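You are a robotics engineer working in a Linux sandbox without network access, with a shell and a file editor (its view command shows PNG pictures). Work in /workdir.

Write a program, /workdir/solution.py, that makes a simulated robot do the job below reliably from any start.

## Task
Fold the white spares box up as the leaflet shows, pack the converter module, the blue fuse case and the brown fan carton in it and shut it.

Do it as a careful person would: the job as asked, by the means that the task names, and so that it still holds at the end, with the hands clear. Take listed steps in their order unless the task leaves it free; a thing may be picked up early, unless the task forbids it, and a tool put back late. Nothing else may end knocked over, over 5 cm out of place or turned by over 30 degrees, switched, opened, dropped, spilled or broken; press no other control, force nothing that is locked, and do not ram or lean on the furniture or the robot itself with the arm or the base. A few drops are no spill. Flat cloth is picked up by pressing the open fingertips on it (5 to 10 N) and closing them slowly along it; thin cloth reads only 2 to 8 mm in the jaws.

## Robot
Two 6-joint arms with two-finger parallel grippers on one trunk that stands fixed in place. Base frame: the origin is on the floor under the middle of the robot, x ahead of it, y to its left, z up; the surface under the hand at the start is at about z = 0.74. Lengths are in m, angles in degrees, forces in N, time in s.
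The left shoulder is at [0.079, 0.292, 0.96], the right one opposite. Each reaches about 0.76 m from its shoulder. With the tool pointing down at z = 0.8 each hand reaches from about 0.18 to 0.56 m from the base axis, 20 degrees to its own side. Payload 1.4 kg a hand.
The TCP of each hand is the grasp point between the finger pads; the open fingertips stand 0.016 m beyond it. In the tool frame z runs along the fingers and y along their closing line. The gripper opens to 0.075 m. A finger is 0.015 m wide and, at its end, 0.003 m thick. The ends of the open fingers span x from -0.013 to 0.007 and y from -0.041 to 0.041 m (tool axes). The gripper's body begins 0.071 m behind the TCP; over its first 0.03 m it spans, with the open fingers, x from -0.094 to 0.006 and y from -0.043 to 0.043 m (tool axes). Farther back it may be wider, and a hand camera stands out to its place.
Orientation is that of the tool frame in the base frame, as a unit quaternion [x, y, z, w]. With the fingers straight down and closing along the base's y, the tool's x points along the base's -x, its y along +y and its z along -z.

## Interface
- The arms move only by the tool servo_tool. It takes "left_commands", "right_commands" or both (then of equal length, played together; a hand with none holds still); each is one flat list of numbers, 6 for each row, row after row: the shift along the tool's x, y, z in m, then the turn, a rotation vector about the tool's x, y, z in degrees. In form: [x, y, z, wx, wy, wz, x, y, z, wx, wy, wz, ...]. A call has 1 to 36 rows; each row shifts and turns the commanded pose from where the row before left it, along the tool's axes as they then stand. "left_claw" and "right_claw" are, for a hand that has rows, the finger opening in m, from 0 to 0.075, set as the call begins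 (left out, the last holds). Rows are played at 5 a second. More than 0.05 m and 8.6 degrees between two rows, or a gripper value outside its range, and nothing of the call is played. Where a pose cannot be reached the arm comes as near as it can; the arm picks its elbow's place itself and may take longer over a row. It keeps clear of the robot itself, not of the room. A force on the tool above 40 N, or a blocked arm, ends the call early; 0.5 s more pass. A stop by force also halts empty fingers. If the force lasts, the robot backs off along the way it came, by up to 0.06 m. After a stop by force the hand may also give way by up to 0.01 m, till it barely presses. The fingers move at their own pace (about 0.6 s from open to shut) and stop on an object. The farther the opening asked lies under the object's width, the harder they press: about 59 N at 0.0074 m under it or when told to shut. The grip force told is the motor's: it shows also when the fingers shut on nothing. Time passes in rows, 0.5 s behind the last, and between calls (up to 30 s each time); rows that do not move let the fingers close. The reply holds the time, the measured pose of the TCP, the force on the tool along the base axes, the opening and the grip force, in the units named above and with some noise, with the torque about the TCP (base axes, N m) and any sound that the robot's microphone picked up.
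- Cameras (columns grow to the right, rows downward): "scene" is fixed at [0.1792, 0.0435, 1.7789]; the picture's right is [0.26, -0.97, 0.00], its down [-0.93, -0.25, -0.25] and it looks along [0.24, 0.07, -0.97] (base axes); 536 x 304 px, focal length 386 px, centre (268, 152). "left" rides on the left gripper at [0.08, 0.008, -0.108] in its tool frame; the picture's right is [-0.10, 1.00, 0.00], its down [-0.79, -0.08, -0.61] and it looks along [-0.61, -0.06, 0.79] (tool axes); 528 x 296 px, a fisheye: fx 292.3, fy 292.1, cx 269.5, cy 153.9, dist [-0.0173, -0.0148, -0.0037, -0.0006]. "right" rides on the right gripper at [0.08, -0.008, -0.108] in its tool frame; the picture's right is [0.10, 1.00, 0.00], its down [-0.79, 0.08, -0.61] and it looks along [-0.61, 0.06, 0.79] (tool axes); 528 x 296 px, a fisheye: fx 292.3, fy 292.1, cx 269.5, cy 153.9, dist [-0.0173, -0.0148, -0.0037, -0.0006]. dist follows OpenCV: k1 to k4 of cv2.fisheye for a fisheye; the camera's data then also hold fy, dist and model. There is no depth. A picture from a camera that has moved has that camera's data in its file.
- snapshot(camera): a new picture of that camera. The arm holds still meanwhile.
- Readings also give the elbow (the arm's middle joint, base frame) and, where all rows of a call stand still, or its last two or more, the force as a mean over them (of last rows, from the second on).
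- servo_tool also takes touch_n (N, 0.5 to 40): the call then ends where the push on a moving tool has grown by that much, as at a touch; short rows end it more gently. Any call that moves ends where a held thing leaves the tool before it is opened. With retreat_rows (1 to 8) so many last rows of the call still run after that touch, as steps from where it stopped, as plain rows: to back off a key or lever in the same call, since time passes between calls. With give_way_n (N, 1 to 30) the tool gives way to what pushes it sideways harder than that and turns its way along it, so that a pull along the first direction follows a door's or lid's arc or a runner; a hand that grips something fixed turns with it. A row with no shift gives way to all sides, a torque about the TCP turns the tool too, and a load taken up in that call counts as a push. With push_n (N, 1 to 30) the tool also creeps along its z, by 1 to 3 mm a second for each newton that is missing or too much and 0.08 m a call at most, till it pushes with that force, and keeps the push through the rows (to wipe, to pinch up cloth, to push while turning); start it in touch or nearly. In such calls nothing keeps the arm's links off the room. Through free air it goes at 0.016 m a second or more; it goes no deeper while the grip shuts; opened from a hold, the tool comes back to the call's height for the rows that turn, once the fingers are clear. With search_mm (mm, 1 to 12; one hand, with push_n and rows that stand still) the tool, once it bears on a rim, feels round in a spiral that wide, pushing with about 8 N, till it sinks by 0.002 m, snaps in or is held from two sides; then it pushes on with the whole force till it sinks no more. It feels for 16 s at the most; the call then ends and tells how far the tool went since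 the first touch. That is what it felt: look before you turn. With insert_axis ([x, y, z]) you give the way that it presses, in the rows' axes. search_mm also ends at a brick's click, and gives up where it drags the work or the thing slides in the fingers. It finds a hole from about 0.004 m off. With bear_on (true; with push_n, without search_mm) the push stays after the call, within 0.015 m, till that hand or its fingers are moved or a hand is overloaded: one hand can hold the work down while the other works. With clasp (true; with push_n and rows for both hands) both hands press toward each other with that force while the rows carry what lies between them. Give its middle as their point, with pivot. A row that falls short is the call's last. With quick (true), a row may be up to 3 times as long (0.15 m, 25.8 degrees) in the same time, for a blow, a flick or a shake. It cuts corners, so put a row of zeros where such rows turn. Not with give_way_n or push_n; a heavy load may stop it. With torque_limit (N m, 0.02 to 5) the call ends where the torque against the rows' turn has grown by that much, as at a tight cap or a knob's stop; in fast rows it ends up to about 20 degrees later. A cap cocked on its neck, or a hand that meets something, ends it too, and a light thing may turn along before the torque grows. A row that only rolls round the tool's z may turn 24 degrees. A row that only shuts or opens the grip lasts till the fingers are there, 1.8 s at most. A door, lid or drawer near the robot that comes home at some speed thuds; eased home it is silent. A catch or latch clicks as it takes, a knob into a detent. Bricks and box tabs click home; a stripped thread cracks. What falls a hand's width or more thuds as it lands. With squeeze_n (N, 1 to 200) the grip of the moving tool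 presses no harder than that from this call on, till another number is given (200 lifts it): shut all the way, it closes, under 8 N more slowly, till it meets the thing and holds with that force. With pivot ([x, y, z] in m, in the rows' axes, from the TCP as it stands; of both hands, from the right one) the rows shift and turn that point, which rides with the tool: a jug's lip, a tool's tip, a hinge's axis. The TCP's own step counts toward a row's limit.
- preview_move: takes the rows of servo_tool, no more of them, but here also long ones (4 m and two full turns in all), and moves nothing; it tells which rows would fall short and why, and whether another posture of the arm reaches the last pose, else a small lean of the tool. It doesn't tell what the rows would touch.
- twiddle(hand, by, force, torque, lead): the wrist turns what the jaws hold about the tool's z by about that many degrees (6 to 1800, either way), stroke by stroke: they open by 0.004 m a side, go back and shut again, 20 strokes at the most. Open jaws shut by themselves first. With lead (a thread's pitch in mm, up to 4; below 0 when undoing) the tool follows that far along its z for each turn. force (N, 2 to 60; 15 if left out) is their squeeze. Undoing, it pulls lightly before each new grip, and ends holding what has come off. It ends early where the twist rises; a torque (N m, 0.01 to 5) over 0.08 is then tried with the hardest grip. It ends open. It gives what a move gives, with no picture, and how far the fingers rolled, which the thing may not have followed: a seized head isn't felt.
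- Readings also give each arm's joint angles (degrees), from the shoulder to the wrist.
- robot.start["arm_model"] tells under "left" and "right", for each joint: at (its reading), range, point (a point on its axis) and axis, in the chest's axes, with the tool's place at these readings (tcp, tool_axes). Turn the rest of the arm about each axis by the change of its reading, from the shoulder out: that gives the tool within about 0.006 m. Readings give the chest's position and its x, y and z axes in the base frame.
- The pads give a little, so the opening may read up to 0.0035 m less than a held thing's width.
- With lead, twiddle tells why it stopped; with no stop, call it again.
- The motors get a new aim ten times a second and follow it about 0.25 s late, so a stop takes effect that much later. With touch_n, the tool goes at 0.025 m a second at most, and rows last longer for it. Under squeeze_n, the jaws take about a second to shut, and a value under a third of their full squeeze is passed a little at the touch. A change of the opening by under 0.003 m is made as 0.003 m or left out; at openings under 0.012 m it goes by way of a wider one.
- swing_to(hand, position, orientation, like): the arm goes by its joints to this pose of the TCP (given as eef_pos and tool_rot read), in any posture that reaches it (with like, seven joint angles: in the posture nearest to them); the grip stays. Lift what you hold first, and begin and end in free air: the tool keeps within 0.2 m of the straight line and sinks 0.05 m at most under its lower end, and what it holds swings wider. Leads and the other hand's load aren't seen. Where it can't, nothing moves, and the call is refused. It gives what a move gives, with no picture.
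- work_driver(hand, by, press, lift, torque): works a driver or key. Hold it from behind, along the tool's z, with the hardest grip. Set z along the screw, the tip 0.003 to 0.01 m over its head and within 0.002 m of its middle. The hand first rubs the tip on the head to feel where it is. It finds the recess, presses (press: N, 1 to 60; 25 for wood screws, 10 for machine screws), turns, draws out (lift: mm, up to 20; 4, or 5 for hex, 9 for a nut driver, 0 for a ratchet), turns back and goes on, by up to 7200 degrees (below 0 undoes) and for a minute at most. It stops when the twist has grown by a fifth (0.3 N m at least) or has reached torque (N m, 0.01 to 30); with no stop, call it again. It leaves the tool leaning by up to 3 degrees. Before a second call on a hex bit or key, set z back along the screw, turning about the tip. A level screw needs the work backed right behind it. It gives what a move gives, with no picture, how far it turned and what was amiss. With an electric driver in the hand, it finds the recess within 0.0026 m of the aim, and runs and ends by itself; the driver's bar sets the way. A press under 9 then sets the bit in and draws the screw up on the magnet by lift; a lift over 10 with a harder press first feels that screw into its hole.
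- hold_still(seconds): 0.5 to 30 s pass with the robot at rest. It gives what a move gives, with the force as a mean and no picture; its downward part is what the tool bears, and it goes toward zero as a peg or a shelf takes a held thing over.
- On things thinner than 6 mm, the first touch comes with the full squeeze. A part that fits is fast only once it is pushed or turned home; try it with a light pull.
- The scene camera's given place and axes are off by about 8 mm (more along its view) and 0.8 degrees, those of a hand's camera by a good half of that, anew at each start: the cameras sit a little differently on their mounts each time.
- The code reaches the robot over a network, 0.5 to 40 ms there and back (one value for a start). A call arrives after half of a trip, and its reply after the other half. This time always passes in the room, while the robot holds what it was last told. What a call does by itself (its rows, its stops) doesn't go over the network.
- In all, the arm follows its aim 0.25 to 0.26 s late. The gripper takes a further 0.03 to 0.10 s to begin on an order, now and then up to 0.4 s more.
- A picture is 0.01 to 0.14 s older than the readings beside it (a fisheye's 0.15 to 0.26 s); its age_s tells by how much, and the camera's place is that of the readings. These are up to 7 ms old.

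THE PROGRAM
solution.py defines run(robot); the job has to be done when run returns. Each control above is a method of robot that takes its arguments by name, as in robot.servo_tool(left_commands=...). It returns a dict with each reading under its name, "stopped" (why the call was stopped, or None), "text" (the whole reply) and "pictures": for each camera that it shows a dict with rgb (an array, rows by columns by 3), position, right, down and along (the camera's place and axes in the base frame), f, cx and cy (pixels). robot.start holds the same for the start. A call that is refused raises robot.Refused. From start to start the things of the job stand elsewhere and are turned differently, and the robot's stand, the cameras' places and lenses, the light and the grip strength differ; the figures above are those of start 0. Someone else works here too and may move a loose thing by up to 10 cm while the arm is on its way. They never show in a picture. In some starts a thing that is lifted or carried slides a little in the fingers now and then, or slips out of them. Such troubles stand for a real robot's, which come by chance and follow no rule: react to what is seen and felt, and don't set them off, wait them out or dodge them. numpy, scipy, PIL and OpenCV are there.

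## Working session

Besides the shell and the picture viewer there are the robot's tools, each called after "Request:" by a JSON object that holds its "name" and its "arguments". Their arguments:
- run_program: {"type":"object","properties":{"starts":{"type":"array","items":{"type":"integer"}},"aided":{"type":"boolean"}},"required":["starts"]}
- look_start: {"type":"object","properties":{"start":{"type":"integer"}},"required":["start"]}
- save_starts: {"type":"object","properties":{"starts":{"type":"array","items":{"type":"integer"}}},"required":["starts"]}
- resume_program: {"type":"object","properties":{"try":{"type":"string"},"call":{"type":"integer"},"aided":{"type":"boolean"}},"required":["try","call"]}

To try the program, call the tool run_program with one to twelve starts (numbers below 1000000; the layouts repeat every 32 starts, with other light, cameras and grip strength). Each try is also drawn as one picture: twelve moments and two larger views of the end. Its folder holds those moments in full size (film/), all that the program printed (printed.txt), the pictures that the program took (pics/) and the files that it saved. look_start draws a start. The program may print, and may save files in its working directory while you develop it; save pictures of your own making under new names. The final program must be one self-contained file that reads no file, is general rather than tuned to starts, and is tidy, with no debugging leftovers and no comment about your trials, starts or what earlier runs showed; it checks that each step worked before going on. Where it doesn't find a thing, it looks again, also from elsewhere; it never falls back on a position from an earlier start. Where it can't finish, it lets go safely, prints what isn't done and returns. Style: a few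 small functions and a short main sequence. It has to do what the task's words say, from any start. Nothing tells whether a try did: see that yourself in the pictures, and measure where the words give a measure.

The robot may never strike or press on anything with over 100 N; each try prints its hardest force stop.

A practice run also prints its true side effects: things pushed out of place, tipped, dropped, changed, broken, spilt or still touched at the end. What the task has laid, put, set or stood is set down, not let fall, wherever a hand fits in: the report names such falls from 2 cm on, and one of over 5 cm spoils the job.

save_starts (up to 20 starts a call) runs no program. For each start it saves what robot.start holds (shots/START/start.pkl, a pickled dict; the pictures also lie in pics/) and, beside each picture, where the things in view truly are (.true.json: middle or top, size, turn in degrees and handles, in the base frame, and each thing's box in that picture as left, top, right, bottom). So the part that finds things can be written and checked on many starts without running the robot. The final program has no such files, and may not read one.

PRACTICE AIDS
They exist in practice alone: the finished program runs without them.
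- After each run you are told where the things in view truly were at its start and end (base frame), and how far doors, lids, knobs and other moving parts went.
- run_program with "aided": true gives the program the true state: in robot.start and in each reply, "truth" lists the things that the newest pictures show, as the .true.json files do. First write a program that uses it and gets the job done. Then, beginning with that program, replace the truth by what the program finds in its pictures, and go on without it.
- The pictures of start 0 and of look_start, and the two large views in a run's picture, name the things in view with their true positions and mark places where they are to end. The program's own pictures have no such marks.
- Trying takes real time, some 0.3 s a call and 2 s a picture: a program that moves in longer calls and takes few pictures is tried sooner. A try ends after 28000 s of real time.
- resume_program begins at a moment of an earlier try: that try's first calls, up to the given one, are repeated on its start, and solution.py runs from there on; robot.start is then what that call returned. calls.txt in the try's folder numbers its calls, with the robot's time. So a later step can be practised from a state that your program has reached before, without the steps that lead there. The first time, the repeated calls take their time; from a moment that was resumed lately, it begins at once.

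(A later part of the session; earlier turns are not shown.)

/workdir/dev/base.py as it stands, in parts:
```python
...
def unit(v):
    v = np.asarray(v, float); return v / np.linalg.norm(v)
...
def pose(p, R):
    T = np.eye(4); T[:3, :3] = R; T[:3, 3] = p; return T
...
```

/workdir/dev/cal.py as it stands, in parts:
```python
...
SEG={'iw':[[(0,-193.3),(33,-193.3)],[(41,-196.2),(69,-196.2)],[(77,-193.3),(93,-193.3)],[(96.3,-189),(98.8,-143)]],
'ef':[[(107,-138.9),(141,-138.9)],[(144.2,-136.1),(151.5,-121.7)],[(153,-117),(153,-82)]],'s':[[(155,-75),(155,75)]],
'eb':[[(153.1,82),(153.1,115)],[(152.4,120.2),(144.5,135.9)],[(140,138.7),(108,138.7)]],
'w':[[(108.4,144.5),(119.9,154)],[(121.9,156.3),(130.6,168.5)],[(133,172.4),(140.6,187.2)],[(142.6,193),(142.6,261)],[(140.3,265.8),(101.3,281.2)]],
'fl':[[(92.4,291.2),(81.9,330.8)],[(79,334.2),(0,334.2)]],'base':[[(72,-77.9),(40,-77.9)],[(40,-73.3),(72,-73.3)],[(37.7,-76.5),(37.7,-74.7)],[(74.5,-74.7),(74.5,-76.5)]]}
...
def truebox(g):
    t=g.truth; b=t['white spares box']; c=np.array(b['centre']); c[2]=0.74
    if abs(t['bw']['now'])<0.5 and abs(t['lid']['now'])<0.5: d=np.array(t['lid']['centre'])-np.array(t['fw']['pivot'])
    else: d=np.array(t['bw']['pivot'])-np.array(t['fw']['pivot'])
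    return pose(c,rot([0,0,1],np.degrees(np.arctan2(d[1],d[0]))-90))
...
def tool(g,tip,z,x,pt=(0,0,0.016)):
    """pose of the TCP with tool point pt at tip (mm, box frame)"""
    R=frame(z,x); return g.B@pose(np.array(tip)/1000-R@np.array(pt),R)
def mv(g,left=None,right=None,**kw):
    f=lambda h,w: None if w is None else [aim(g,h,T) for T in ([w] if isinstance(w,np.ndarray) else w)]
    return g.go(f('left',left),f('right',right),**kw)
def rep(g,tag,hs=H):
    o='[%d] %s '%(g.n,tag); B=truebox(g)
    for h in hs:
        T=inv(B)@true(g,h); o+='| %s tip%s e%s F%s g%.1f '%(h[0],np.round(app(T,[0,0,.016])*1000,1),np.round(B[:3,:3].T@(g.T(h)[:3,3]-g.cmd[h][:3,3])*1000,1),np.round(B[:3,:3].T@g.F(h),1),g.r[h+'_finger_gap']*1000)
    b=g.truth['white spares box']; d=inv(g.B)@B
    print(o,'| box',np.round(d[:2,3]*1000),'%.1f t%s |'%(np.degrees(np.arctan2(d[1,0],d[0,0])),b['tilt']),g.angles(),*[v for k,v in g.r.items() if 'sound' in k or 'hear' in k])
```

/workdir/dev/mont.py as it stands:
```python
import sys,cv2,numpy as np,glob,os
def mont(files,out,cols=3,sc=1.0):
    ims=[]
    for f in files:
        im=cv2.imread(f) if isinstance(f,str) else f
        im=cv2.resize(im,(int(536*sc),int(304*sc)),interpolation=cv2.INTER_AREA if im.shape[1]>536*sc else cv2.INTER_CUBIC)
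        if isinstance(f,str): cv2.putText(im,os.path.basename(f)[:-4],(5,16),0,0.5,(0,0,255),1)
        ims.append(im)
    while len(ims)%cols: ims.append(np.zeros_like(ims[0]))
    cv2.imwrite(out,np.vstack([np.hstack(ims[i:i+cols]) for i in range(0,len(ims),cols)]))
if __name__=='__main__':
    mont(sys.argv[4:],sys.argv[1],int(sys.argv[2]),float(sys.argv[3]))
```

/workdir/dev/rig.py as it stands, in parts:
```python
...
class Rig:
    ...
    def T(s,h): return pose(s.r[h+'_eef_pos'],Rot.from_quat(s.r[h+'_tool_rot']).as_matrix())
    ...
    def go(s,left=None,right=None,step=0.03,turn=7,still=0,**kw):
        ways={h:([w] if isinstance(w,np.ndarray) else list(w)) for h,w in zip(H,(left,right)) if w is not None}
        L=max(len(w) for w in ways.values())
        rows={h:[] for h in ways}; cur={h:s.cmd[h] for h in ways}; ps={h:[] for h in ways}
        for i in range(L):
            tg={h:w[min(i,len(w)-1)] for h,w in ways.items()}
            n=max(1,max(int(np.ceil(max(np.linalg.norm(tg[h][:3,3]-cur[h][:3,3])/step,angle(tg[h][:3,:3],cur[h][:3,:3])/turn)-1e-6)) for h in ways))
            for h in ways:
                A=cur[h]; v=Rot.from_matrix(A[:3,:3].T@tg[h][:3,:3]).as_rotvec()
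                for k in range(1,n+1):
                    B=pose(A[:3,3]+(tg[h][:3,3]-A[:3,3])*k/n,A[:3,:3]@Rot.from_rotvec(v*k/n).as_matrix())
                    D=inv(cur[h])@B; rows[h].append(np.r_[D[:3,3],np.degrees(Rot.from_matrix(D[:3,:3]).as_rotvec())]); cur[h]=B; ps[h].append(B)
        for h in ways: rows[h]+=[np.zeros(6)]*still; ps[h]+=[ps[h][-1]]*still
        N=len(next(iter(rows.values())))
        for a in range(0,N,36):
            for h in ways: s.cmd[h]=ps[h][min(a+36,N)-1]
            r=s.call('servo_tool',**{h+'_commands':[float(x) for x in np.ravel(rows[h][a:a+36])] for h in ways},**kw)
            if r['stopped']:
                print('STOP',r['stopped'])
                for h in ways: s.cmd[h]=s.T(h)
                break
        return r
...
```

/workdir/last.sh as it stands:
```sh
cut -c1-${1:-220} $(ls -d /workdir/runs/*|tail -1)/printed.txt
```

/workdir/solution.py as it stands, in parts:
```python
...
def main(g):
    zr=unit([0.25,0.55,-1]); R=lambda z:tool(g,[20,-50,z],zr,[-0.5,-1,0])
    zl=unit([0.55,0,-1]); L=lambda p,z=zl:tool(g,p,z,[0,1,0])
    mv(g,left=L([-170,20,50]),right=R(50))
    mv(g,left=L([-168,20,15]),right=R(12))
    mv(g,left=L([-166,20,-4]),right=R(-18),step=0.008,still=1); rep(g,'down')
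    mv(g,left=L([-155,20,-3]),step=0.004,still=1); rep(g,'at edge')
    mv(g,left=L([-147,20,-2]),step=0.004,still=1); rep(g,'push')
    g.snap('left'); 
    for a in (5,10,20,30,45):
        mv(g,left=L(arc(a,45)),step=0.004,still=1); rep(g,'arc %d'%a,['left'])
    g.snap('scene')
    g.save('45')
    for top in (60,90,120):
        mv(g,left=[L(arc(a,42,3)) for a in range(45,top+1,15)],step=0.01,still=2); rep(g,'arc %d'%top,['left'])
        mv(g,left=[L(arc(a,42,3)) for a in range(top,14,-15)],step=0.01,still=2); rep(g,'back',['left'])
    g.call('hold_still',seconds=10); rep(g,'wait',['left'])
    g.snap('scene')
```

Request:
{"name": "resume_program", "arguments": {"try": "006_start0", "call": 24, "aided": true}}

```text
start 0: the program ran to its end; ended at 74 s after 20 calls; force stops 0; side effects: none; picture: runs/007_start0/film.png
truly, at the start (base frame, m): white spares box middle [0.415, 0.133, 0.741], turned -5.0 degrees; converter module middle [0.571, -0.081, 0.749], turned -130.0 degrees; white spares box inside top [0.415, 0.135, 0.743], turned -5.0 degrees; blue fuse case middle [0.406, -0.308, 0.749], turned -120.0 degrees; brown fan carton middle [0.434, -0.145, 0.749], turned 18.0 degrees; white spares box left side middle [0.287, 0.144, 0.741], turned to 0.0 degrees (shut 90.0, open 0.0); white spares box back wall middle [0.424, 0.241, 0.741], turned to -0.0 degrees (shut 90.0, open 0.0); white spares box left back ear middle [0.297, 0.251, 0.741], turned to 0.0 degrees (shut 90.0, open 0.0); white spares box front wall middle [0.406, 0.025, 0.741], turned to -0.0 degrees (shut 90.0, open 0.0); white spares box left front ear middle [0.278, 0.037, 0.741], turned to -0.0 degrees (shut 90.0, open 0.0); white spares box wall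 top middle [0.403, -0.005, 0.741], turned to -0.0 degrees (shut 90.0, open 0.0); white spares box right side middle [0.543, 0.122, 0.741], turned to 0.0 degrees (shut 90.0, open 0.0); white spares box lid middle [0.433, 0.344, 0.741], turned to 0.0 degrees (shut 90.0, open 0.0); white spares box left lid wing middle [0.317, 0.357, 0.741], turned to 0.0 degrees (shut 90.0, open 0.0); white spares box right back ear middle [0.552, 0.229, 0.741], turned to 0.0 degrees (shut 90.0, open 0.0); white spares box inner wall middle [0.4, -0.034, 0.741], turned to -0.0 degrees (shut 90.0, open 0.0)
truly, at the end (base frame, m): white spares box middle [0.415, 0.133, 0.741], turned -5.0 degrees; converter module middle [0.571, -0.081, 0.749], turned -130.0 degrees; white spares box inside top [0.415, 0.135, 0.743], turned -5.0 degrees; blue fuse case middle [0.406, -0.308, 0.749], turned -120.0 degrees; brown fan carton middle [0.434, -0.145, 0.749], turned 18.0 degrees; white spares box front wall middle [0.406, 0.025, 0.741], turned to -0.0 degrees (shut 90.0, open 0.0); white spares box left side middle [0.287, 0.144, 0.741], turned to 0.0 degrees (shut 90.0, open 0.0); white spares box wall top middle [0.403, -0.005, 0.741], turned to -0.0 degrees (shut 90.0, open 0.0); white spares box left back ear middle [0.297, 0.251, 0.741], turned to 0.0 degrees (shut 90.0, open 0.0); white spares box inner wall middle [0.4, -0.034, 0.741], turned to -0.0 degrees (shut 90.0, open 0.0); white spares box right front ear middle [0.533, 0.015, 0.741], turned to -0.0 degrees (shut 90.0, open 0.0); white spares box right side middle [0.543, 0.122, 0.741], turned to 0.0 degrees (shut 90.0, open 0.0); white spares box left front ear middle [0.278, 0.037, 0.741], turned to -0.0 degrees (shut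 90.0, open 0.0); white spares box back wall middle [0.424, 0.241, 0.741], turned to -0.0 degrees (shut 90.0, open 0.0); white spares box left lid wing middle [0.317, 0.357, 0.741], turned to 0.0 degrees (shut 90.0, open 0.0); white spares box right back ear middle [0.552, 0.229, 0.741], turned to 0.0 degrees (shut 90.0, open 0.0)
truly, parts that move: white spares box left side turns from 90 (shut) to 0 (open) degrees: 0 at the start, 0 to 0 on the way, 0 at the end; white spares box back wall turns from 90 (shut) to 0 (open) degrees: -0 at the start, -0 to -0 on the way, -0 at the end; white spares box left back ear turns from 90 (shut) to 0 (open) degrees: 0 at the start, 0 to 0 on the way, 0 at the end; white spares box front wall turns from 90 (shut) to 0 (open) degrees: -0 at the start, -0 to -0 on the way, -0 at the end; white spares box left front ear turns from 90 (shut) to 0 (open) degrees: -0 at the start, -0 to -0 on the way, -0 at the end; white spares box wall top turns from 90 (shut) to 0 (open) degrees: -0 at the start, -0 to -0 on the way, -0 at the end; white spares box right side turns from 90 (shut) to 0 (open) degrees: 0 at the start, 0 to 0 on the way, 0 at the end; white spares box lid turns from 90 (shut) to 0 (open) degrees: 0 at the start, 0 to 0 on the way, 0 at the end
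[27] down | l tip[-164.8   21.7   51.2] e[ 1.5  1.7 53.3] F[ 0.1 -0.4  0.8] g0.0 | r tip[ 22.1 -48.8  29.5] e[ 1.3  0.7 46.1] F[1.3 0.4 0.6] g0.0  | box [0. 0.] -0.0 t0 | 
[28] at edge | l tip[-156.1   25.2   52. ] e[-0.8  5.2 53. ] F[-1.   0.6 -0.5] g0.0 | r tip[ 22.1 -48.8  29.3] e[ 1.3  0.6 45.9] F[-0.2 -0.8 -0.4] g0.0  | box [0. 0.] -0.0 t0 | 
[29] push | l tip[-146.6   23.9   54.4] e[ 0.7  4.  54.5] F[-0.7  0.3 -0.6] g0.0 | r tip[ 22.  -48.9  29.2] e[ 1.2  0.6 45.8] F[-0.1  0.6 -0.8] g0.0  | box [0. 0.] -0.0 t0 | 
[31] arc 5 | l tip[-146.6   23.9   59.1] e[ 0.1  3.9 51.9] F[ 1.3  0.9 -0.5] g0.0  | box [0. 0.] -0.0 t0 | 
[32] arc 10 | l tip[-146.5   24.5   62.8] e[-0.3  4.4 51.7] F[-0.   0.4 -0.2] g0.0  | box [0. 0.] -0.0 t0 | 
[33] arc 20 | l tip[-144.2   24.    70. ] e[-0.   3.8 51.5] F[-0.7 -0.2 -1. ] g0.0  | box [0. 0.] -0.0 t0 | 
[34] arc 30 | l tip[-141.4   25.3   76.6] e[-0.4  5.2 51. ] F[-0.7 -0.3 -1.9] g0.0  | box [0. 0.] -0.0 t0 | 
[35] arc 45 | l tip[-132.6   25.5   86.3] e[ 1.2  5.3 51.6] F[-0.5  1.2 -2.1] g0.0  | box [0. 0.] -0.0 t0 | 
#### state 36 45
[37] arc 60 | l tip[-124.7   26.    90.2] e[ 0.9  5.9 52.5] F[-1.   0.4 -0.5] g0.0  | box [0. 0.] -0.0 t0 | 
[38] back | l tip[-142.1   23.2   65.8] e[ 1.1  3.1 54.6] F[0.1 0.  0.9] g0.0  | box [0. 0.] -0.0 t0 | 
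[39] arc 90 | l tip[-104.    25.8   97.5] e[ 0.9  5.7 52.7] F[-0.8  1.1  0.1] g0.0  | box [0. 0.] -0.0 t0 | 
[40] back | l tip[-140.9   23.1   65.8] e[ 2.3  3.  54.6] F[0.2 0.  1.1] g0.0  | box [0. 0.] -0.0 t0 | 
[41] arc 120 | l tip[-83.5  28.2  92.8] e[ 0.1  8.1 52.2] F[-1.5  0.6  0.5] g0.0  | box [0. 0.] -0.0 t0 | 
[42] back | l tip[-140.6   22.3   66.1] e[ 2.7  2.3 54.9] F[0.6 0.1 1. ] g0.0  | box [0. 0.] -0.0 t0 | 
[43] wait | l tip[-140.8   22.4   65.9] e[ 2.5  2.3 54.7] F[0.3 0.3 0.7] g0.0  | box [0. 0.] -0.0 t0 |
```

```bash
cd /workdir; cat >> dev/cal.py <<'E'
E
python3 -c "
import sys; sys.path.insert(0,'dev')
from rig import *
L=pickle.load(open('runs/007_start0/log.pkl','rb'))
keys=set(L['log'][-1][1])
for n,r,c in L['log']:
    ex={k:v for k,v in r.items() if k not in keys and k not in ('arm_model','taken') and 'mean' not in k and 'allow' not in k}
    if ex: print(n,ex)
"; python3 dev/mont.py v/m.png 2 1.4 runs/007_start0/pics/0[1-9]*.png runs/007_start0/film/0[5]*.png
```

```text
24 {'clock': 33.1, 'left_eef_pos': [0.3991, 0.2008, 0.8515], 'left_tool_rot': [-0.001, 1.0, -0.004, -0.003], 'left_force': [-2.8, 2.4, -1.1], 'left_ft_torque': [-0.01, 0.06, 0.0], 'left_finger_gap': 0.0, 'left_grasp_force': 41.6, 'left_joint angles': [14.3, 32.3, 0.0, 92.7, 55.1, 89.5, 14.3], 'left_elbow': [0.216, 0.2599, 1.1831], 'right_eef_pos': [0.3026, -0.1988, 0.9488], 'right_tool_rot': [0.001, 1.0, 0.0, 0.0], 'right_force': [1.3, 0.6, 0.1], 'right_ft_torque': [0.0, -0.02, 0.0], 'right_finger_gap': 0.0, 'right_grasp_force': 39.6, 'right_joint angles': [19.4, 7.3, 0.0, 103.9, 68.7, 90.0, 19.5], 'right_elbow': [0.111, -0.282, 1.222], 'chest position': [0.0, -0.0001, 0.96], 'chest axes': [[1.0, 0.0, 0.0], [0.0, 1.0, 0.0], [0.0, 0.0, 1.0]]}
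25 {'clock': 36.6, 'left_eef_pos': [0.2468, 0.1654, 0.8095], 'left_tool_rot': [0.705, 0.663, 0.165, 0.192], 'left_force': [-0.2, -1.3, -0.5], 'left_ft_torque': [-0.01, 0.03, 0.02], 'left_finger_gap': 0.0, 'left_grasp_force': 41.4, 'left_joint angles': [58.8, -0.1, 0.0, 155.8, 5.6, 113.0, -38.5], 'left_elbow': [0.07, 0.2829, 1.224], 'left hand out of reach, approached as far as the arm can': "row 15 (row 15: the arm would meet the robot's body; short by 0.005 m and 3.0 degrees)", 'right_eef_pos': [0.4136, 0.0887, 0.8234], 'right_tool_rot': [-0.435, 0.846, 0.16, 0.263], 'right_force': [-2.6, -3.8, 1.3], 'right_ft_torque': [-0.01, 0.04, -0.04], 'right_finger_gap': 0.0, 'right_grasp_force': 40.3, 'right_joint angles': [45.9, 42.0, 0.0, 88.1, 14.7, 82.7, -6.2], 'right_elbow': [0.1972, -0.159, 1.156], 'chest position': [0.0, -0.0001, 0.96], 'chest axes': [[1.0, 0.0, 0.0], [0.0, 1.0, 0.0], [0.0, 0.0, 1.0]]}
26 {'clock': 37.3, 'left_eef_pos': [0.2468, 0.164, 0.8087], 'left_tool_rot': [0.705, 0.662, 0.164, 0.195], 'left_force': [0.4, -0.2, 0.3], 'left_ft_torque': [0.02, 0.01, 0.01], 'left_finger_gap': 0.0, 'left_grasp_force': 41.8, 'left_joint angles': [59.0, 0.0, 0.0, 156.0, 4.8, 112.9, -38.5], 'left_elbow': [0.07, 0.2829, 1.224], 'left hand out of reach, approached as far as the arm can': "row 1 (row 1: the arm would meet the robot's body; short by 0.016 m and 0.0 degrees)", 'right_eef_pos': [0.4164, 0.0919, 0.8074], 'right_tool_rot': [-0.435, 0.845, 0.161, 0.267], 'right_force': [-1.7, -0.7, 0.7], 'right_ft_torque': [-0.01, 0.01, -0.01], 'right_finger_gap': 0.0, 'right_grasp_force': 40.3, 'right_joint angles': [45.9, 44.3, 0.0, 88.2, 11.9, 82.7, -6.2], 'right_elbow': [0.2019, -0.1528, 1.1491], 'chest position': [0.0, -0.0001, 0.96], 'chest axes': [[1.0, 0.0, 0.0], [0.0, 1.0, 0.0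], [0.0, 0.0, 1.0]]}
27 {'clock': 38.1, 'left_eef_pos': [0.2466, 0.1644, 0.8085], 'left_tool_rot': [0.705, 0.662, 0.164, 0.195], 'left_force': [0.1, -0.4, 0.8], 'left_ft_torque': [0.0, 0.0, 0.01], 'left_finger_gap': 0.0, 'left_grasp_force': 41.7, 'left_joint angles': [59.0, 0.0, 0.0, 156.1, 4.9, 112.9, -38.5], 'left_elbow': [0.07, 0.2829, 1.224], 'left hand out of reach, approached as far as the arm can': "row 1 (row 1: the arm would meet the robot's body; short by 0.005 m and 0.0 degrees)", 'right_eef_pos': [0.4167, 0.0924, 0.801], 'right_tool_rot': [-0.435, 0.845, 0.161, 0.267], 'right_force': [1.3, 0.3, 0.6], 'right_ft_torque': [-0.05, 0.04, -0.01], 'right_finger_gap': 0.0, 'right_grasp_force': 40.0, 'right_joint angles': [45.9, 45.0, 0.0, 88.5, 10.8, 82.7, -6.2], 'right_elbow': [0.2038, -0.151, 1.147], 'chest position': [0.0, -0.0001, 0.96], 'chest axes': [[1.0, 0.0, 0.0], [0.0, 1.0, 0.0], [0.0, 0.0, 1.0]]}
28 {'clock': 39.4, 'left_eef_pos': [0.2556, 0.1671, 0.8095], 'left_tool_rot': [0.707, 0.659, 0.169, 0.194], 'left_force': [-0.9, 0.7, -0.5], 'left_ft_torque': [-0.02, -0.02, 0.04], 'left_finger_gap': 0.0, 'left_grasp_force': 41.9, 'left_joint angles': [56.7, 0.4, 0.0, 155.7, 3.9, 112.6, -41.3], 'left_elbow': [0.0719, 0.282, 1.224], 'right_eef_pos': [0.4167, 0.0923, 0.8008], 'right_tool_rot': [-0.435, 0.845, 0.161, 0.267], 'right_force': [-0.3, -0.8, -0.4], 'right_ft_torque': [-0.03, -0.01, -0.02], 'right_finger_gap': 0.0, 'right_grasp_force': 39.8, 'right_joint angles': [45.9, 45.1, 0.0, 88.5, 10.8, 82.7, -6.2], 'right_elbow': [0.2037, -0.151, 1.1458], 'chest position': [0.0, -0.0001, 0.96], 'chest axes': [[1.0, 0.0, 0.0], [0.0, 1.0, 0.0], [0.0, 0.0, 1.0]]}
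29 {'clock': 40.7, 'left_eef_pos': [0.2649, 0.165, 0.8121], 'left_tool_rot': [0.706, 0.659, 0.167, 0.197], 'left_force': [-0.7, 0.4, -0.6], 'left_ft_torque': [-0.03, -0.05, 0.02], 'left_finger_gap': 0.0, 'left_grasp_force': 41.7, 'left_joint angles': [54.9, 0.9, 0.0, 154.4, 3.7, 111.9, -43.1], 'left_elbow': [0.074, 0.28, 1.2239], 'right_eef_pos': [0.4166, 0.0923, 0.8007], 'right_tool_rot': [-0.435, 0.845, 0.161, 0.267], 'right_force': [0.0, 0.6, -0.8], 'right_ft_torque': [-0.04, 0.03, -0.01], 'right_finger_gap': 0.0, 'right_grasp_force': 39.8, 'right_joint angles': [45.9, 45.1, 0.0, 88.5, 10.8, 82.7, -6.2], 'right_elbow': [0.2037, -0.151, 1.1458], 'chest position': [0.0, -0.0001, 0.96], 'chest axes': [[1.0, 0.0, 0.0], [0.0, 1.0, 0.0], [0.0, 0.0, 1.0]]}
31 {'clock': 41.9, 'left_eef_pos': [0.2649, 0.1649, 0.8167], 'left_tool_rot': [0.707, 0.659, 0.168, 0.194], 'left_force': [1.4, 0.8, -0.5], 'left_ft_torque': [-0.04, -0.01, 0.01], 'left_finger_gap': 0.0, 'left_grasp_force': 41.2, 'left_joint angles': [54.9, -0.1, 0.0, 153.8, 5.8, 111.9, -43.2], 'left_elbow': [0.0709, 0.2839, 1.2238], 'right_eef_pos': [0.4166, 0.0923, 0.8007], 'right_tool_rot': [-0.435, 0.845, 0.161, 0.267], 'right_force': [-0.7, 0.4, 0.2], 'right_ft_torque': [0.0, 0.01, -0.03], 'right_finger_gap': 0.0, 'right_grasp_force': 39.7, 'right_joint angles': [45.9, 45.1, 0.0, 88.5, 10.8, 82.7, -6.2], 'right_elbow': [0.2037, -0.151, 1.1458], 'chest position': [0.0, -0.0001, 0.96], 'chest axes': [[1.0, 0.0, 0.0], [0.0, 1.0, 0.0], [0.0, 0.0, 1.0]]}
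32 {'clock': 42.8, 'left_eef_pos': [0.2651, 0.1655, 0.8203], 'left_tool_rot': [0.707, 0.659, 0.168, 0.194], 'left_force': [0.0, 0.4, -0.2], 'left_ft_torque': [0.0, -0.01, 0.01], 'left_finger_gap': 0.0, 'left_grasp_force': 41.7, 'left_joint angles': [54.8, -1.1, 0.0, 153.5, 7.0, 111.9, -43.3], 'left_elbow': [0.069, 0.288, 1.224], 'right_eef_pos': [0.4165, 0.0922, 0.8006], 'right_tool_rot': [-0.435, 0.845, 0.161, 0.267], 'right_force': [0.6, -0.5, 0.5], 'right_ft_torque': [-0.02, 0.01, -0.02], 'right_finger_gap': 0.0, 'right_grasp_force': 40.1, 'right_joint angles': [45.9, 45.1, 0.0, 88.5, 10.8, 82.7, -6.2], 'right_elbow': [0.2037, -0.151, 1.1458], 'chest position': [0.0, -0.0001, 0.96], 'chest axes': [[1.0, 0.0, 0.0], [0.0, 1.0, 0.0], [0.0, 0.0, 1.0]]}
33 {'clock': 43.9, 'left_eef_pos': [0.2673, 0.1647, 0.8274], 'left_tool_rot': [0.707, 0.659, 0.169, 0.194], 'left_force': [-0.7, -0.1, -1.0], 'left_ft_torque': [-0.07, -0.04, 0.02], 'left_finger_gap': 0.0, 'left_grasp_force': 41.9, 'left_joint angles': [54.4, -2.4, 0.0, 152.4, 9.3, 111.8, -43.7], 'left_elbow': [0.0651, 0.293, 1.224], 'right_eef_pos': [0.4165, 0.0922, 0.8006], 'right_tool_rot': [-0.435, 0.845, 0.161, 0.267], 'right_force': [-0.3, -0.8, 0.8], 'right_ft_torque': [-0.05, 0.04, -0.02], 'right_finger_gap': 0.0, 'right_grasp_force': 40.3, 'right_joint angles': [45.9, 45.1, 0.0, 88.5, 10.8, 82.7, -6.2], 'right_elbow': [0.2037, -0.151, 1.1458], 'chest position': [0.0, -0.0001, 0.96], 'chest axes': [[1.0, 0.0, 0.0], [0.0, 1.0, 0.0], [0.0, 0.0, 1.0]]}
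34 {'clock': 45.1, 'left_eef_pos': [0.2703, 0.1658, 0.8339], 'left_tool_rot': [0.707, 0.659, 0.169, 0.194], 'left_force': [-0.7, -0.2, -1.9], 'left_ft_torque': [-0.04, -0.01, 0.01], 'left_finger_gap': 0.0, 'left_grasp_force': 42.3, 'left_joint angles': [53.6, -3.7, 0.0, 151.5, 11.2, 111.6, -44.4], 'left_elbow': [0.062, 0.2981, 1.223], 'right_eef_pos': [0.4165, 0.0919, 0.7995], 'right_tool_rot': [-0.435, 0.845, 0.16, 0.266], 'right_force': [-0.3, 0.0, 0.4], 'right_ft_torque': [-0.03, 0.0, -0.01], 'right_finger_gap': 0.0, 'right_grasp_force': 40.1, 'right_joint angles': [45.9, 45.2, 0.0, 88.6, 10.7, 82.7, -6.2], 'right_elbow': [0.2037, -0.151, 1.1458], 'chest position': [0.0, -0.0001, 0.96], 'chest axes': [[1.0, 0.0, 0.0], [0.0, 1.0, 0.0], [0.0, 0.0, 1.0]]}
35 {'clock': 46.4, 'left_eef_pos': [0.279, 0.1652, 0.8436], 'left_tool_rot': [0.707, 0.659, 0.169, 0.194], 'left_force': [-0.4, 1.2, -2.1], 'left_ft_torque': [-0.02, -0.02, 0.02], 'left_finger_gap': 0.0, 'left_grasp_force': 42.0, 'left_joint angles': [51.9, -4.6, 0.0, 149.5, 13.4, 111.0, -46.1], 'left_elbow': [0.059, 0.301, 1.2229], 'right_eef_pos': [0.4165, 0.0918, 0.7994], 'right_tool_rot': [-0.435, 0.845, 0.16, 0.266], 'right_force': [0.6, -0.4, 0.5], 'right_ft_torque': [0.0, 0.01, -0.05], 'right_finger_gap': 0.0, 'right_grasp_force': 40.1, 'right_joint angles': [45.9, 45.2, 0.0, 88.6, 10.7, 82.7, -6.2], 'right_elbow': [0.2037, -0.151, 1.1458], 'chest position': [0.0, -0.0001, 0.96], 'chest axes': [[1.0, 0.0, 0.0], [0.0, 1.0, 0.0], [0.0, 0.0, 1.0]]}
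37 {'clock': 47.9, 'left_eef_pos': [0.2869, 0.165, 0.8477], 'left_tool_rot': [0.706, 0.659, 0.169, 0.196], 'left_force': [-0.5, 0.3, -1.2], 'left_ft_torque': [-0.01, -0.02, 0.0], 'left_finger_gap': 0.0, 'left_grasp_force': 41.8, 'left_joint angles': [50.4, -4.5, 0.0, 148.2, 13.8, 110.4, -47.7], 'left_elbow': [0.06, 0.3011, 1.2229], 'right_eef_pos': [0.4165, 0.0918, 0.7994], 'right_tool_rot': [-0.435, 0.845, 0.16, 0.266], 'right_force': [0.1, 0.6, 0.5], 'right_ft_torque': [0.0, -0.01, -0.03], 'right_finger_gap': 0.0, 'right_grasp_force': 39.7, 'right_joint angles': [45.9, 45.2, 0.0, 88.6, 10.7, 82.7, -6.2], 'right_elbow': [0.2037, -0.151, 1.1458], 'chest position': [0.0, -0.0001, 0.96], 'chest axes': [[1.0, 0.0, 0.0], [0.0, 1.0, 0.0], [0.0, 0.0, 1.0]]}
38 {'clock': 50.2, 'left_eef_pos': [0.2693, 0.1638, 0.8234], 'left_tool_rot': [0.707, 0.659, 0.168, 0.195], 'left_force': [-0.1, 0.3, 0.2], 'left_ft_torque': [0.04, 0.01, -0.03], 'left_finger_gap': 0.0, 'left_grasp_force': 42.2, 'left_joint angles': [54.1, -1.3, 0.0, 152.7, 7.5, 111.6, -44.0], 'left_elbow': [0.068, 0.289, 1.2239], 'right_eef_pos': [0.4164, 0.0918, 0.7993], 'right_tool_rot': [-0.435, 0.845, 0.16, 0.266], 'right_force': [0.6, -0.5, 0.8], 'right_ft_torque': [0.0, 0.04, 0.0], 'right_finger_gap': 0.0, 'right_grasp_force': 40.2, 'right_joint angles': [45.9, 45.2, 0.0, 88.6, 10.7, 82.7, -6.2], 'right_elbow': [0.2037, -0.151, 1.1458], 'chest position': [0.0, -0.0001, 0.96], 'chest axes': [[1.0, 0.0, 0.0], [0.0, 1.0, 0.0], [0.0, 0.0, 1.0]]}
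39 {'clock': 53.0, 'left_eef_pos': [0.3074, 0.1628, 0.8554], 'left_tool_rot': [0.706, 0.659, 0.171, 0.197], 'left_force': [-0.2, -0.2, -0.5], 'left_ft_torque': [-0.02, -0.03, -0.02], 'left_finger_gap': 0.0, 'left_grasp_force': 42.6, 'left_joint angles': [47.0, -2.7, 0.0, 144.7, 14.3, 109.3, -51.1], 'left_elbow': [0.0651, 0.294, 1.2241], 'right_eef_pos': [0.4163, 0.0918, 0.7992], 'right_tool_rot': [-0.435, 0.845, 0.16, 0.266], 'right_force': [-0.5, 0.2, 0.3], 'right_ft_torque': [-0.02, 0.01, -0.01], 'right_finger_gap': 0.0, 'right_grasp_force': 39.9, 'right_joint angles': [45.9, 45.2, 0.0, 88.6, 10.7, 82.7, -6.2], 'right_elbow': [0.2037, -0.151, 1.1458], 'chest position': [0.0, -0.0001, 0.96], 'chest axes': [[1.0, 0.0, 0.0], [0.0, 1.0, 0.0], [0.0, 0.0, 1.0]]}
40 {'clock': 56.1, 'left_eef_pos': [0.2705, 0.1636, 0.8234], 'left_tool_rot': [0.707, 0.659, 0.167, 0.196], 'left_force': [0.0, 0.1, 1.1], 'left_ft_torque': [-0.01, 0.03, 0.01], 'left_finger_gap': 0.0, 'left_grasp_force': 41.9, 'left_joint angles': [53.8, -1.2, 0.0, 152.6, 7.3, 111.4, -44.4], 'left_elbow': [0.0691, 0.2881, 1.2238], 'right_eef_pos': [0.4163, 0.0918, 0.7991], 'right_tool_rot': [-0.435, 0.845, 0.16, 0.266], 'right_force': [0.4, -0.1, 1.0], 'right_ft_torque': [-0.02, 0.01, 0.0], 'right_finger_gap': 0.0, 'right_grasp_force': 40.1, 'right_joint angles': [45.9, 45.2, 0.0, 88.6, 10.6, 82.7, -6.2], 'right_elbow': [0.2037, -0.151, 1.1458], 'chest position': [0.0, -0.0001, 0.96], 'chest axes': [[1.0, 0.0, 0.0], [0.0, 1.0, 0.0], [0.0, 0.0, 1.0]]}
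41 {'clock': 59.6, 'left_eef_pos': [0.3281, 0.1631, 0.8513], 'left_tool_rot': [0.706, 0.659, 0.173, 0.192], 'left_force': [-0.6, 0.4, -0.3], 'left_ft_torque': [0.03, -0.01, 0.0], 'left_finger_gap': 0.0, 'left_grasp_force': 41.7, 'left_joint angles': [43.6, 1.5, 0.0, 141.9, 12.4, 108.1, -54.3], 'left_elbow': [0.0789, 0.2809, 1.2241], 'right_eef_pos': [0.4162, 0.0918, 0.799], 'right_tool_rot': [-0.435, 0.845, 0.16, 0.266], 'right_force': [-0.2, 0.6, 1.1], 'right_ft_torque': [-0.02, 0.01, -0.05], 'right_finger_gap': 0.0, 'right_grasp_force': 40.4, 'right_joint angles': [45.9, 45.2, 0.0, 88.6, 10.6, 82.7, -6.2], 'right_elbow': [0.2037, -0.151, 1.1458], 'chest position': [0.0, -0.0001, 0.96], 'chest axes': [[1.0, 0.0, 0.0], [0.0, 1.0, 0.0], [0.0, 0.0, 1.0]]}
42 {'clock': 63.6, 'left_eef_pos': [0.2708, 0.1628, 0.8237], 'left_tool_rot': [0.708, 0.658, 0.167, 0.194], 'left_force': [0.8, 0.3, -0.4], 'left_ft_torque': [0.01, 0.03, -0.03], 'left_finger_gap': 0.0, 'left_grasp_force': 41.8, 'left_joint angles': [53.9, -1.0, 0.0, 152.2, 7.6, 111.5, -44.3], 'left_elbow': [0.069, 0.2869, 1.224], 'right_eef_pos': [0.4162, 0.0919, 0.799], 'right_tool_rot': [-0.435, 0.845, 0.16, 0.266], 'right_force': [0.0, -0.5, -0.1], 'right_ft_torque': [-0.01, 0.02, -0.02], 'right_finger_gap': 0.0, 'right_grasp_force': 39.9, 'right_joint angles': [45.9, 45.3, 0.0, 88.6, 10.6, 82.7, -6.3], 'right_elbow': [0.2037, -0.151, 1.1458], 'chest position': [0.0, -0.0001, 0.96], 'chest axes': [[1.0, 0.0, 0.0], [0.0, 1.0, 0.0], [0.0, 0.0, 1.0]]}
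43 {'clock': 74.1, 'left_eef_pos': [0.2706, 0.1629, 0.8235], 'left_tool_rot': [0.708, 0.658, 0.167, 0.194], 'left_force': [0.2, 0.3, 1.1], 'left_ft_torque': [-0.01, 0.02, -0.03], 'left_finger_gap': 0.0, 'left_grasp_force': 42.2, 'left_joint angles': [53.9, -1.0, 0.0, 152.3, 7.6, 111.5, -44.3], 'left_elbow': [0.069, 0.2869, 1.224], 'right_eef_pos': [0.4161, 0.0918, 0.7987], 'right_tool_rot': [-0.436, 0.845, 0.161, 0.265], 'right_force': [-0.1, 0.3, 0.7], 'right_ft_torque': [-0.02, -0.03, -0.04], 'right_finger_gap': 0.0, 'right_grasp_force': 39.5, 'right_joint angles': [46.0, 45.3, 0.0, 88.6, 10.6, 82.6, -6.3], 'right_elbow': [0.2037, -0.151, 1.1458], 'chest position': [0.0, -0.0001, 0.96], 'chest axes': [[1.0, 0.0, 0.0], [0.0, 1.0, 0.0], [0.0, 0.0, 1.0]]}
```

View /workdir/v/m.png

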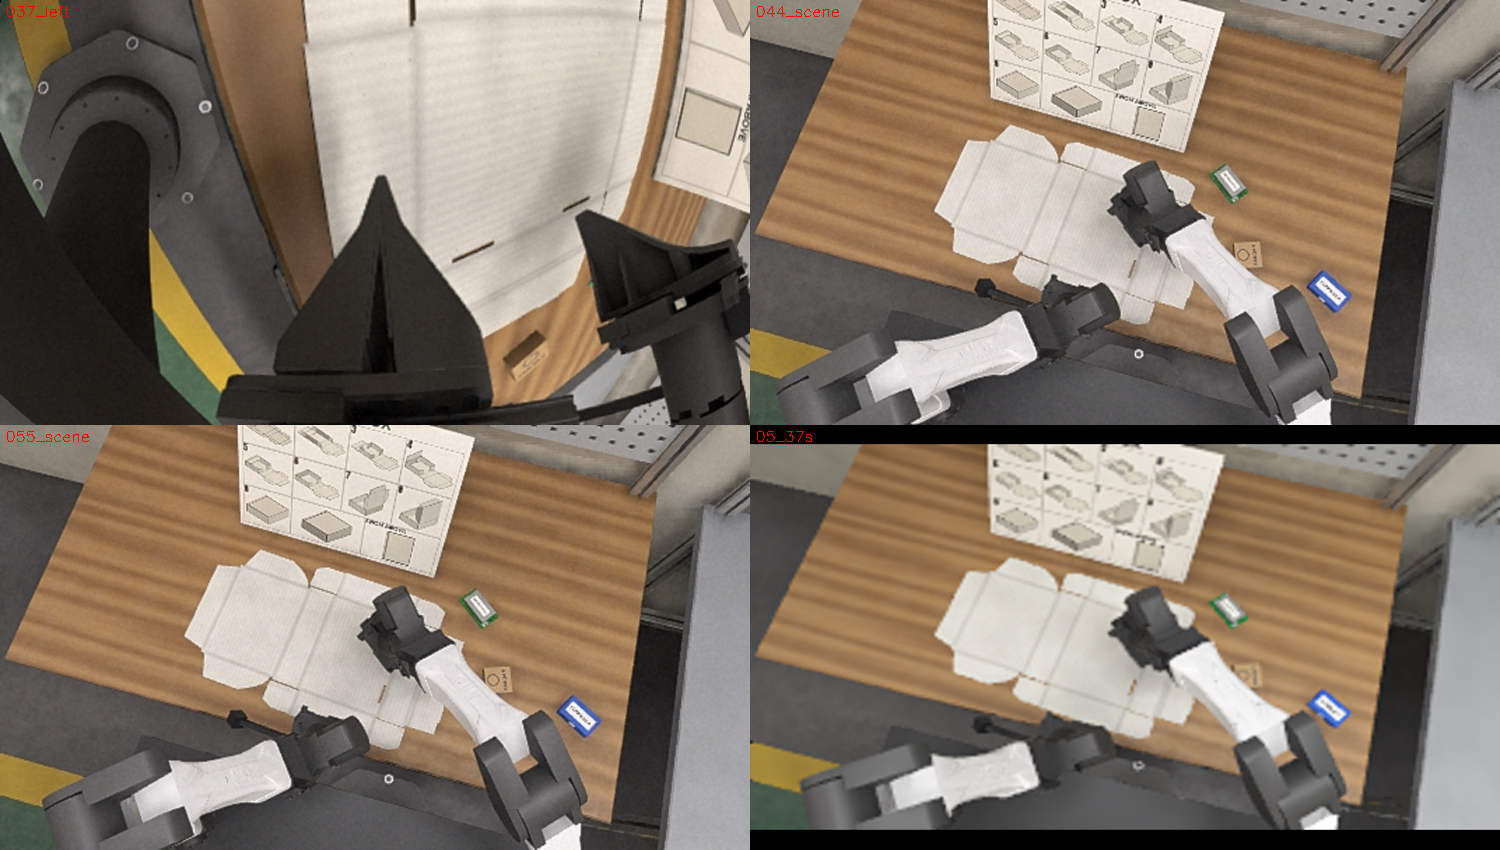

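```bash
cd /workdir
python3 - <<'E'
import re
s=open('/workdir/dev/rig.py').read()
s=s.replace("""            if r['stopped']:
                print('STOP',r['stopped'])""","""            short=[k[:5]+': '+v for k,v in r.items() if 'out of reach' in k]
            if r['stopped'] or short:
                print('STOP',(r['stopped'] or '')[:90],short)
                if short and getattr(s,'strict',True): raise RuntimeError('short')""")
open('/workdir/dev/rig.py','w').write(s)
s=open('/workdir/solution.py').read()
s=s.replace("""    zl=unit([0.55,0,-1]);""","""    mv(g,left=tool(g,[0,20,20],[0,0,-1],[-1,0,0])); mv(g,left=[tool(g,[0,20,-8],[0,0,-1],[-1,0,0]),tool(g,[40,20,-8],[0,0,-1],[-1,0,0]),tool(g,[40,20,40],[0,0,-1],[-1,0,0])],step=0.01)
    rep(g,'drag'); g.B=truebox(g)
    zl=unit([0.45,0,-1]);""").replace("R=lambda z:tool(g,[20,-50,z]","R=lambda z:tool(g,[0,-60,z]")
open('/workdir/solution.py','w').write(s)
E
```

```text
(no output)
```

Request:
{"name": "resume_program", "arguments": {"try": "006_start0", "call": 24, "aided": true}}

```text
start 0: the program ran to its end; ended at 79 s after 22 calls; force stops 0; side effects: sp box is still touched; picture: runs/008_start0/film.png
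truly, at the start (base frame, m): white spares box middle [0.415, 0.133, 0.741], turned -5.0 degrees; converter module middle [0.571, -0.081, 0.749], turned -130.0 degrees; white spares box inside top [0.415, 0.135, 0.743], turned -5.0 degrees; blue fuse case middle [0.406, -0.308, 0.749], turned -120.0 degrees; brown fan carton middle [0.434, -0.145, 0.749], turned 18.0 degrees; white spares box left side middle [0.287, 0.144, 0.741], turned to 0.0 degrees (shut 90.0, open 0.0); white spares box back wall middle [0.424, 0.241, 0.741], turned to -0.0 degrees (shut 90.0, open 0.0); white spares box left back ear middle [0.297, 0.251, 0.741], turned to 0.0 degrees (shut 90.0, open 0.0); white spares box front wall middle [0.406, 0.025, 0.741], turned to -0.0 degrees (shut 90.0, open 0.0); white spares box left front ear middle [0.278, 0.037, 0.741], turned to -0.0 degrees (shut 90.0, open 0.0); white spares box wall top middle [0.403, -0.005, 0.741], turned to -0.0 degrees (shut 90.0, open 0.0); white spares box right side middle [0.543, 0.122, 0.741], turned to 0.0 degrees (shut 90.0, open 0.0); white spares box lid middle [0.433, 0.344, 0.741], turned to 0.0 degrees (shut 90.0, open 0.0); white spares box left lid wing middle [0.317, 0.357, 0.741], turned to 0.0 degrees (shut 90.0, open 0.0); white spares box right back ear middle [0.552, 0.229, 0.741], turned to 0.0 degrees (shut 90.0, open 0.0); white spares box inner wall middle [0.4, -0.034, 0.741], turned to -0.0 degrees (shut 90.0, open 0.0)
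truly, at the end (base frame, m): white spares box middle [0.436, 0.135, 0.741], turned -4.0 degrees; converter module middle [0.571, -0.081, 0.749], turned -130.0 degrees; white spares box inside top [0.436, 0.137, 0.743], turned -4.0 degrees; blue fuse case middle [0.406, -0.308, 0.749], turned -120.0 degrees; brown fan carton middle [0.434, -0.145, 0.749], turned 18.0 degrees; white spares box front wall middle [0.429, 0.027, 0.742], turned to 0.0 degrees (shut 90.0, open 0.0); white spares box left side middle [0.308, 0.143, 0.742], turned to 0.0 degrees (shut 90.0, open 0.0); white spares box wall top middle [0.427, -0.003, 0.742], turned to -0.0 degrees (shut 90.0, open 0.0); white spares box left back ear middle [0.315, 0.25, 0.742], turned to 0.1 degrees (shut 90.0, open 0.0); white spares box inner wall middle [0.425, -0.032, 0.742], turned to -0.0 degrees (shut 90.0, open 0.0); white spares box left front ear middle [0.301, 0.036, 0.742], turned to 0.0 degrees (shut 90.0, open 0.0); white spares box right front ear middle [0.557, 0.02, 0.742], turned to 0.0 degrees (shut 90.0, open 0.0); white spares box right side middle [0.564, 0.127, 0.742], turned to 0.0 degrees (shut 90.0, open 0.0); white spares box back wall middle [0.442, 0.243, 0.741], turned to 0.0 degrees (shut 90.0, open 0.0); white spares box left lid wing middle [0.332, 0.357, 0.742], turned to 0.0 degrees (shut 90.0, open 0.0); white spares box right back ear middle [0.57, 0.234, 0.742], turned to 0.0 degrees (shut 90.0, open 0.0)
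truly, parts that move: white spares box left side turns from 90 (shut) to 0 (open) degrees: 0 at the start, 0 to 0 on the way, 0 at the end; white spares box back wall turns from 90 (shut) to 0 (open) degrees: -0 at the start, -0 to -0 on the way, 0 at the end; white spares box left back ear turns from 90 (shut) to 0 (open) degrees: 0 at the start, 0 to 0.1 on the way, 0.1 at the end; white spares box front wall turns from 90 (shut) to 0 (open) degrees: -0 at the start, -0 to -0 on the way, 0 at the end; white spares box left front ear turns from 90 (shut) to 0 (open) degrees: -0 at the start, -0 to -0 on the way, 0 at the end; white spares box wall top turns from 90 (shut) to 0 (open) degrees: -0 at the start, -0 to -0 on the way, -0 at the end; white spares box right side turns from 90 (shut) to 0 (open) degrees: 0 at the start, 0 to 0 on the way, 0 at the end; white spares box lid turns from 90 (shut) to 0 (open) degrees: 0 at the start, 0 to 0 on the way, -0 at the end
[26] drag | l tip[20.3 20.5 36.3] e[-2.7 -0.6 -3.8] F[ 1.  -0.1 -0.4] g0.0 | r tip[-105.4 -348.7  199.8] e[ 2.4  1.3 -1.3] F[1.2 0.6 1.2] g0.0  | box [17. -2.] 0.8 t0 | 
[29] down | l tip[-169.2   17.3    1.4] e[-0.8 -0.6  5.2] F[-6.  -0.6 10.1] g0.0 | r tip[  2.5 -59.7   1.2] e[ 5.3  3.9 18.9] F[-0.7 -2.8  5.4] g0.0  | box [3. 4.] 0.7 t0 | 
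[30] at edge | l tip[-168.    18.6    1.2] e[-10.2   0.8   3.9] F[-12.   -2.   15.6] g0.0 | r tip[  2.6 -59.8   1.1] e[ 5.4  3.9 18.8] F[-2.2 -2.7  4.6] g0.0  | box [3. 4.] 0.7 t0 | 
[31] push | l tip[-167.4   19.6    1.2] e[-17.    1.8   2.7] F[-15.   -2.5  21.9] g0.0 | r tip[  2.7 -59.6   1.1] e[ 5.5  4.  18.8] F[-1.6 -2.9  5.2] g0.0  | box [3. 4.] 0.7 t0 | 
[33] arc 5 | l tip[-156.2   18.3    4.7] e[-6.9  1.6 -0.9] F[-1.1 -0.5  0.6] g0.0  | box [3. 5.] 0.7 t0 | 
[34] arc 10 | l tip[-152.    16.7    7.1] e[-3.4  0.1 -2.2] F[-0.3  0.2 -0.8] g0.0  | box [3. 5.] 0.7 t0 | 
[35] arc 20 | l tip[-149.4   16.7   15.6] e[-2.9  0.1 -1.4] F[ 0.3 -1.  -0.6] g0.0  | box [3. 5.] 0.7 t0 | 
[36] arc 30 | l tip[-145.2   17.5   24.3] e[-2.1  0.9  0.3] F[ 0.2  0.2 -1.2] g0.0  | box [3. 5.] 0.7 t0 | 
[37] arc 45 | l tip[-137.7   18.1   33. ] e[-1.8  1.5 -0.4] F[-0.8  0.5 -1.1] g0.0  | box [3. 5.] 0.7 t0 | 
#### state 38 45
[39] arc 60 | l tip[-129.3   17.9   36.7] e[-1.7  1.4  0.3] F[-0.1  0.1 -1. ] g0.0  | box [3. 5.] 0.7 t0 | 
[40] back | l tip[-145.2   16.1   11.3] e[ 0.2 -0.5  1.7] F[0.2 0.3 1.5] g0.0  | box [3. 5.] 0.7 t0 | 
[41] arc 90 | l tip[-107.2   15.1   45.4] e[-0.3 -1.   1.9] F[-1.4  0.6  0.2] g0.0  | box [3. 5.] 0.7 t0 | 
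[42] back | l tip[-144.5   16.    12. ] e[ 0.9 -0.6  2.4] F[0.1 0.1 0.8] g0.0  | box [3. 5.] 0.7 t0 | 
[43] arc 120 | l tip[-87.3  15.7  40.5] e[-1.6  0.2  1. ] F[-1.3  1.   0.6] g0.0  | box [3. 5.] 0.4 t0 | 
[44] back | l tip[-146.5   15.2   12.7] e[-0.  -0.5  3.1] F[ 0.4 -0.   1. ] g0.0  | box [4. 5.] 0.4 t0 | 
[45] wait | l tip[-146.8   15.9   12.5] e[-0.4 -0.3  2.9] F[0.3 0.2 0.7] g0.0  | box [4. 5.] 0.6 t0 |
```

```bash
cd /workdir; cat > dev/stiff.py <<'E'
from cal import *
st=pickle.load(open('shots/0/start.pkl','rb'))
for h in H:
    A=Arm(st['arm_model'][h],np.array(st['chest position'])); X=[];Y=[]
    for run in ('006_start0','008_start0'):
        for n,r,c in pickle.load(open('runs/%s/log.pkl'%run,'rb'))['log']:
            if 'clock' not in r or n==0: continue
            q=np.array(r[h+'_joint angles'])[[0,1,3,4,5,6]]; T,J=A.jac(q)
            Tm=pose(r[h+'_eef_pos'],Rot.from_quat(r[h+'_tool_rot']).as_matrix())
            qc,e=A.ik(c[h],q); qm,e=A.ik(Tm,q)
            X.append(qm-qc); Y.append(J.T@np.r_[r.get(h+'_mean force',r[h+'_force']),r[h+'_ft_torque']])
    X=np.array(X);Y=np.array(Y)
    for j in range(6):
        k=np.polyfit(np.radians(X[:,j]),Y[:,j],1); print(h,j+1,'k %.1f off %.2f'%tuple(k),'res %.2f'%np.std(Y[:,j]-np.polyval(k,np.radians(X[:,j]))),'dq pct',np.round(np.percentile(X[:,j],[0,10,50,90,100]),2))
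E
python3 dev/stiff.py
```

```text
left 1 k 65.0 off -0.01 res 0.26 dq pct [-0.43 -0.11  0.1   0.28  1.91]
left 2 k 40.6 off -0.04 res 0.49 dq pct [-2.5  -1.16 -0.21  0.79  0.87]
left 3 k 32.4 off 0.17 res 0.43 dq pct [-0.78 -0.53 -0.18  0.32  0.74]
left 4 k 13.2 off -0.03 res 0.31 dq pct [-0.41 -0.06  0.43  1.61  4.68]
left 5 k 0.9 off -0.04 res 0.13 dq pct [-1.08 -0.52 -0.17  0.22  0.5 ]
left 6 k 8.4 off -0.01 res 0.05 dq pct [-0.27 -0.14  0.21  0.42  1.4 ]
right 1 k 23.4 off -0.00 res 0.17 dq pct [-0.29 -0.19 -0.03  0.17  0.19]
right 2 k 49.9 off -0.50 res 0.34 dq pct [-2.08 -2.03  0.53  0.62  0.64]
right 3 k 68.7 off 0.10 res 0.32 dq pct [-0.67 -0.59 -0.37 -0.23  0.66]
right 4 k 17.3 off -0.14 res 0.26 dq pct [-0.44 -0.25 -0.16  1.06  1.09]
right 5 k -4.5 off -0.04 res 0.08 dq pct [-0.4  -0.11 -0.    0.22  0.27]
right 6 k -3.0 off 0.03 res 0.04 dq pct [-0.33  0.06  0.12  0.42  0.72]
```

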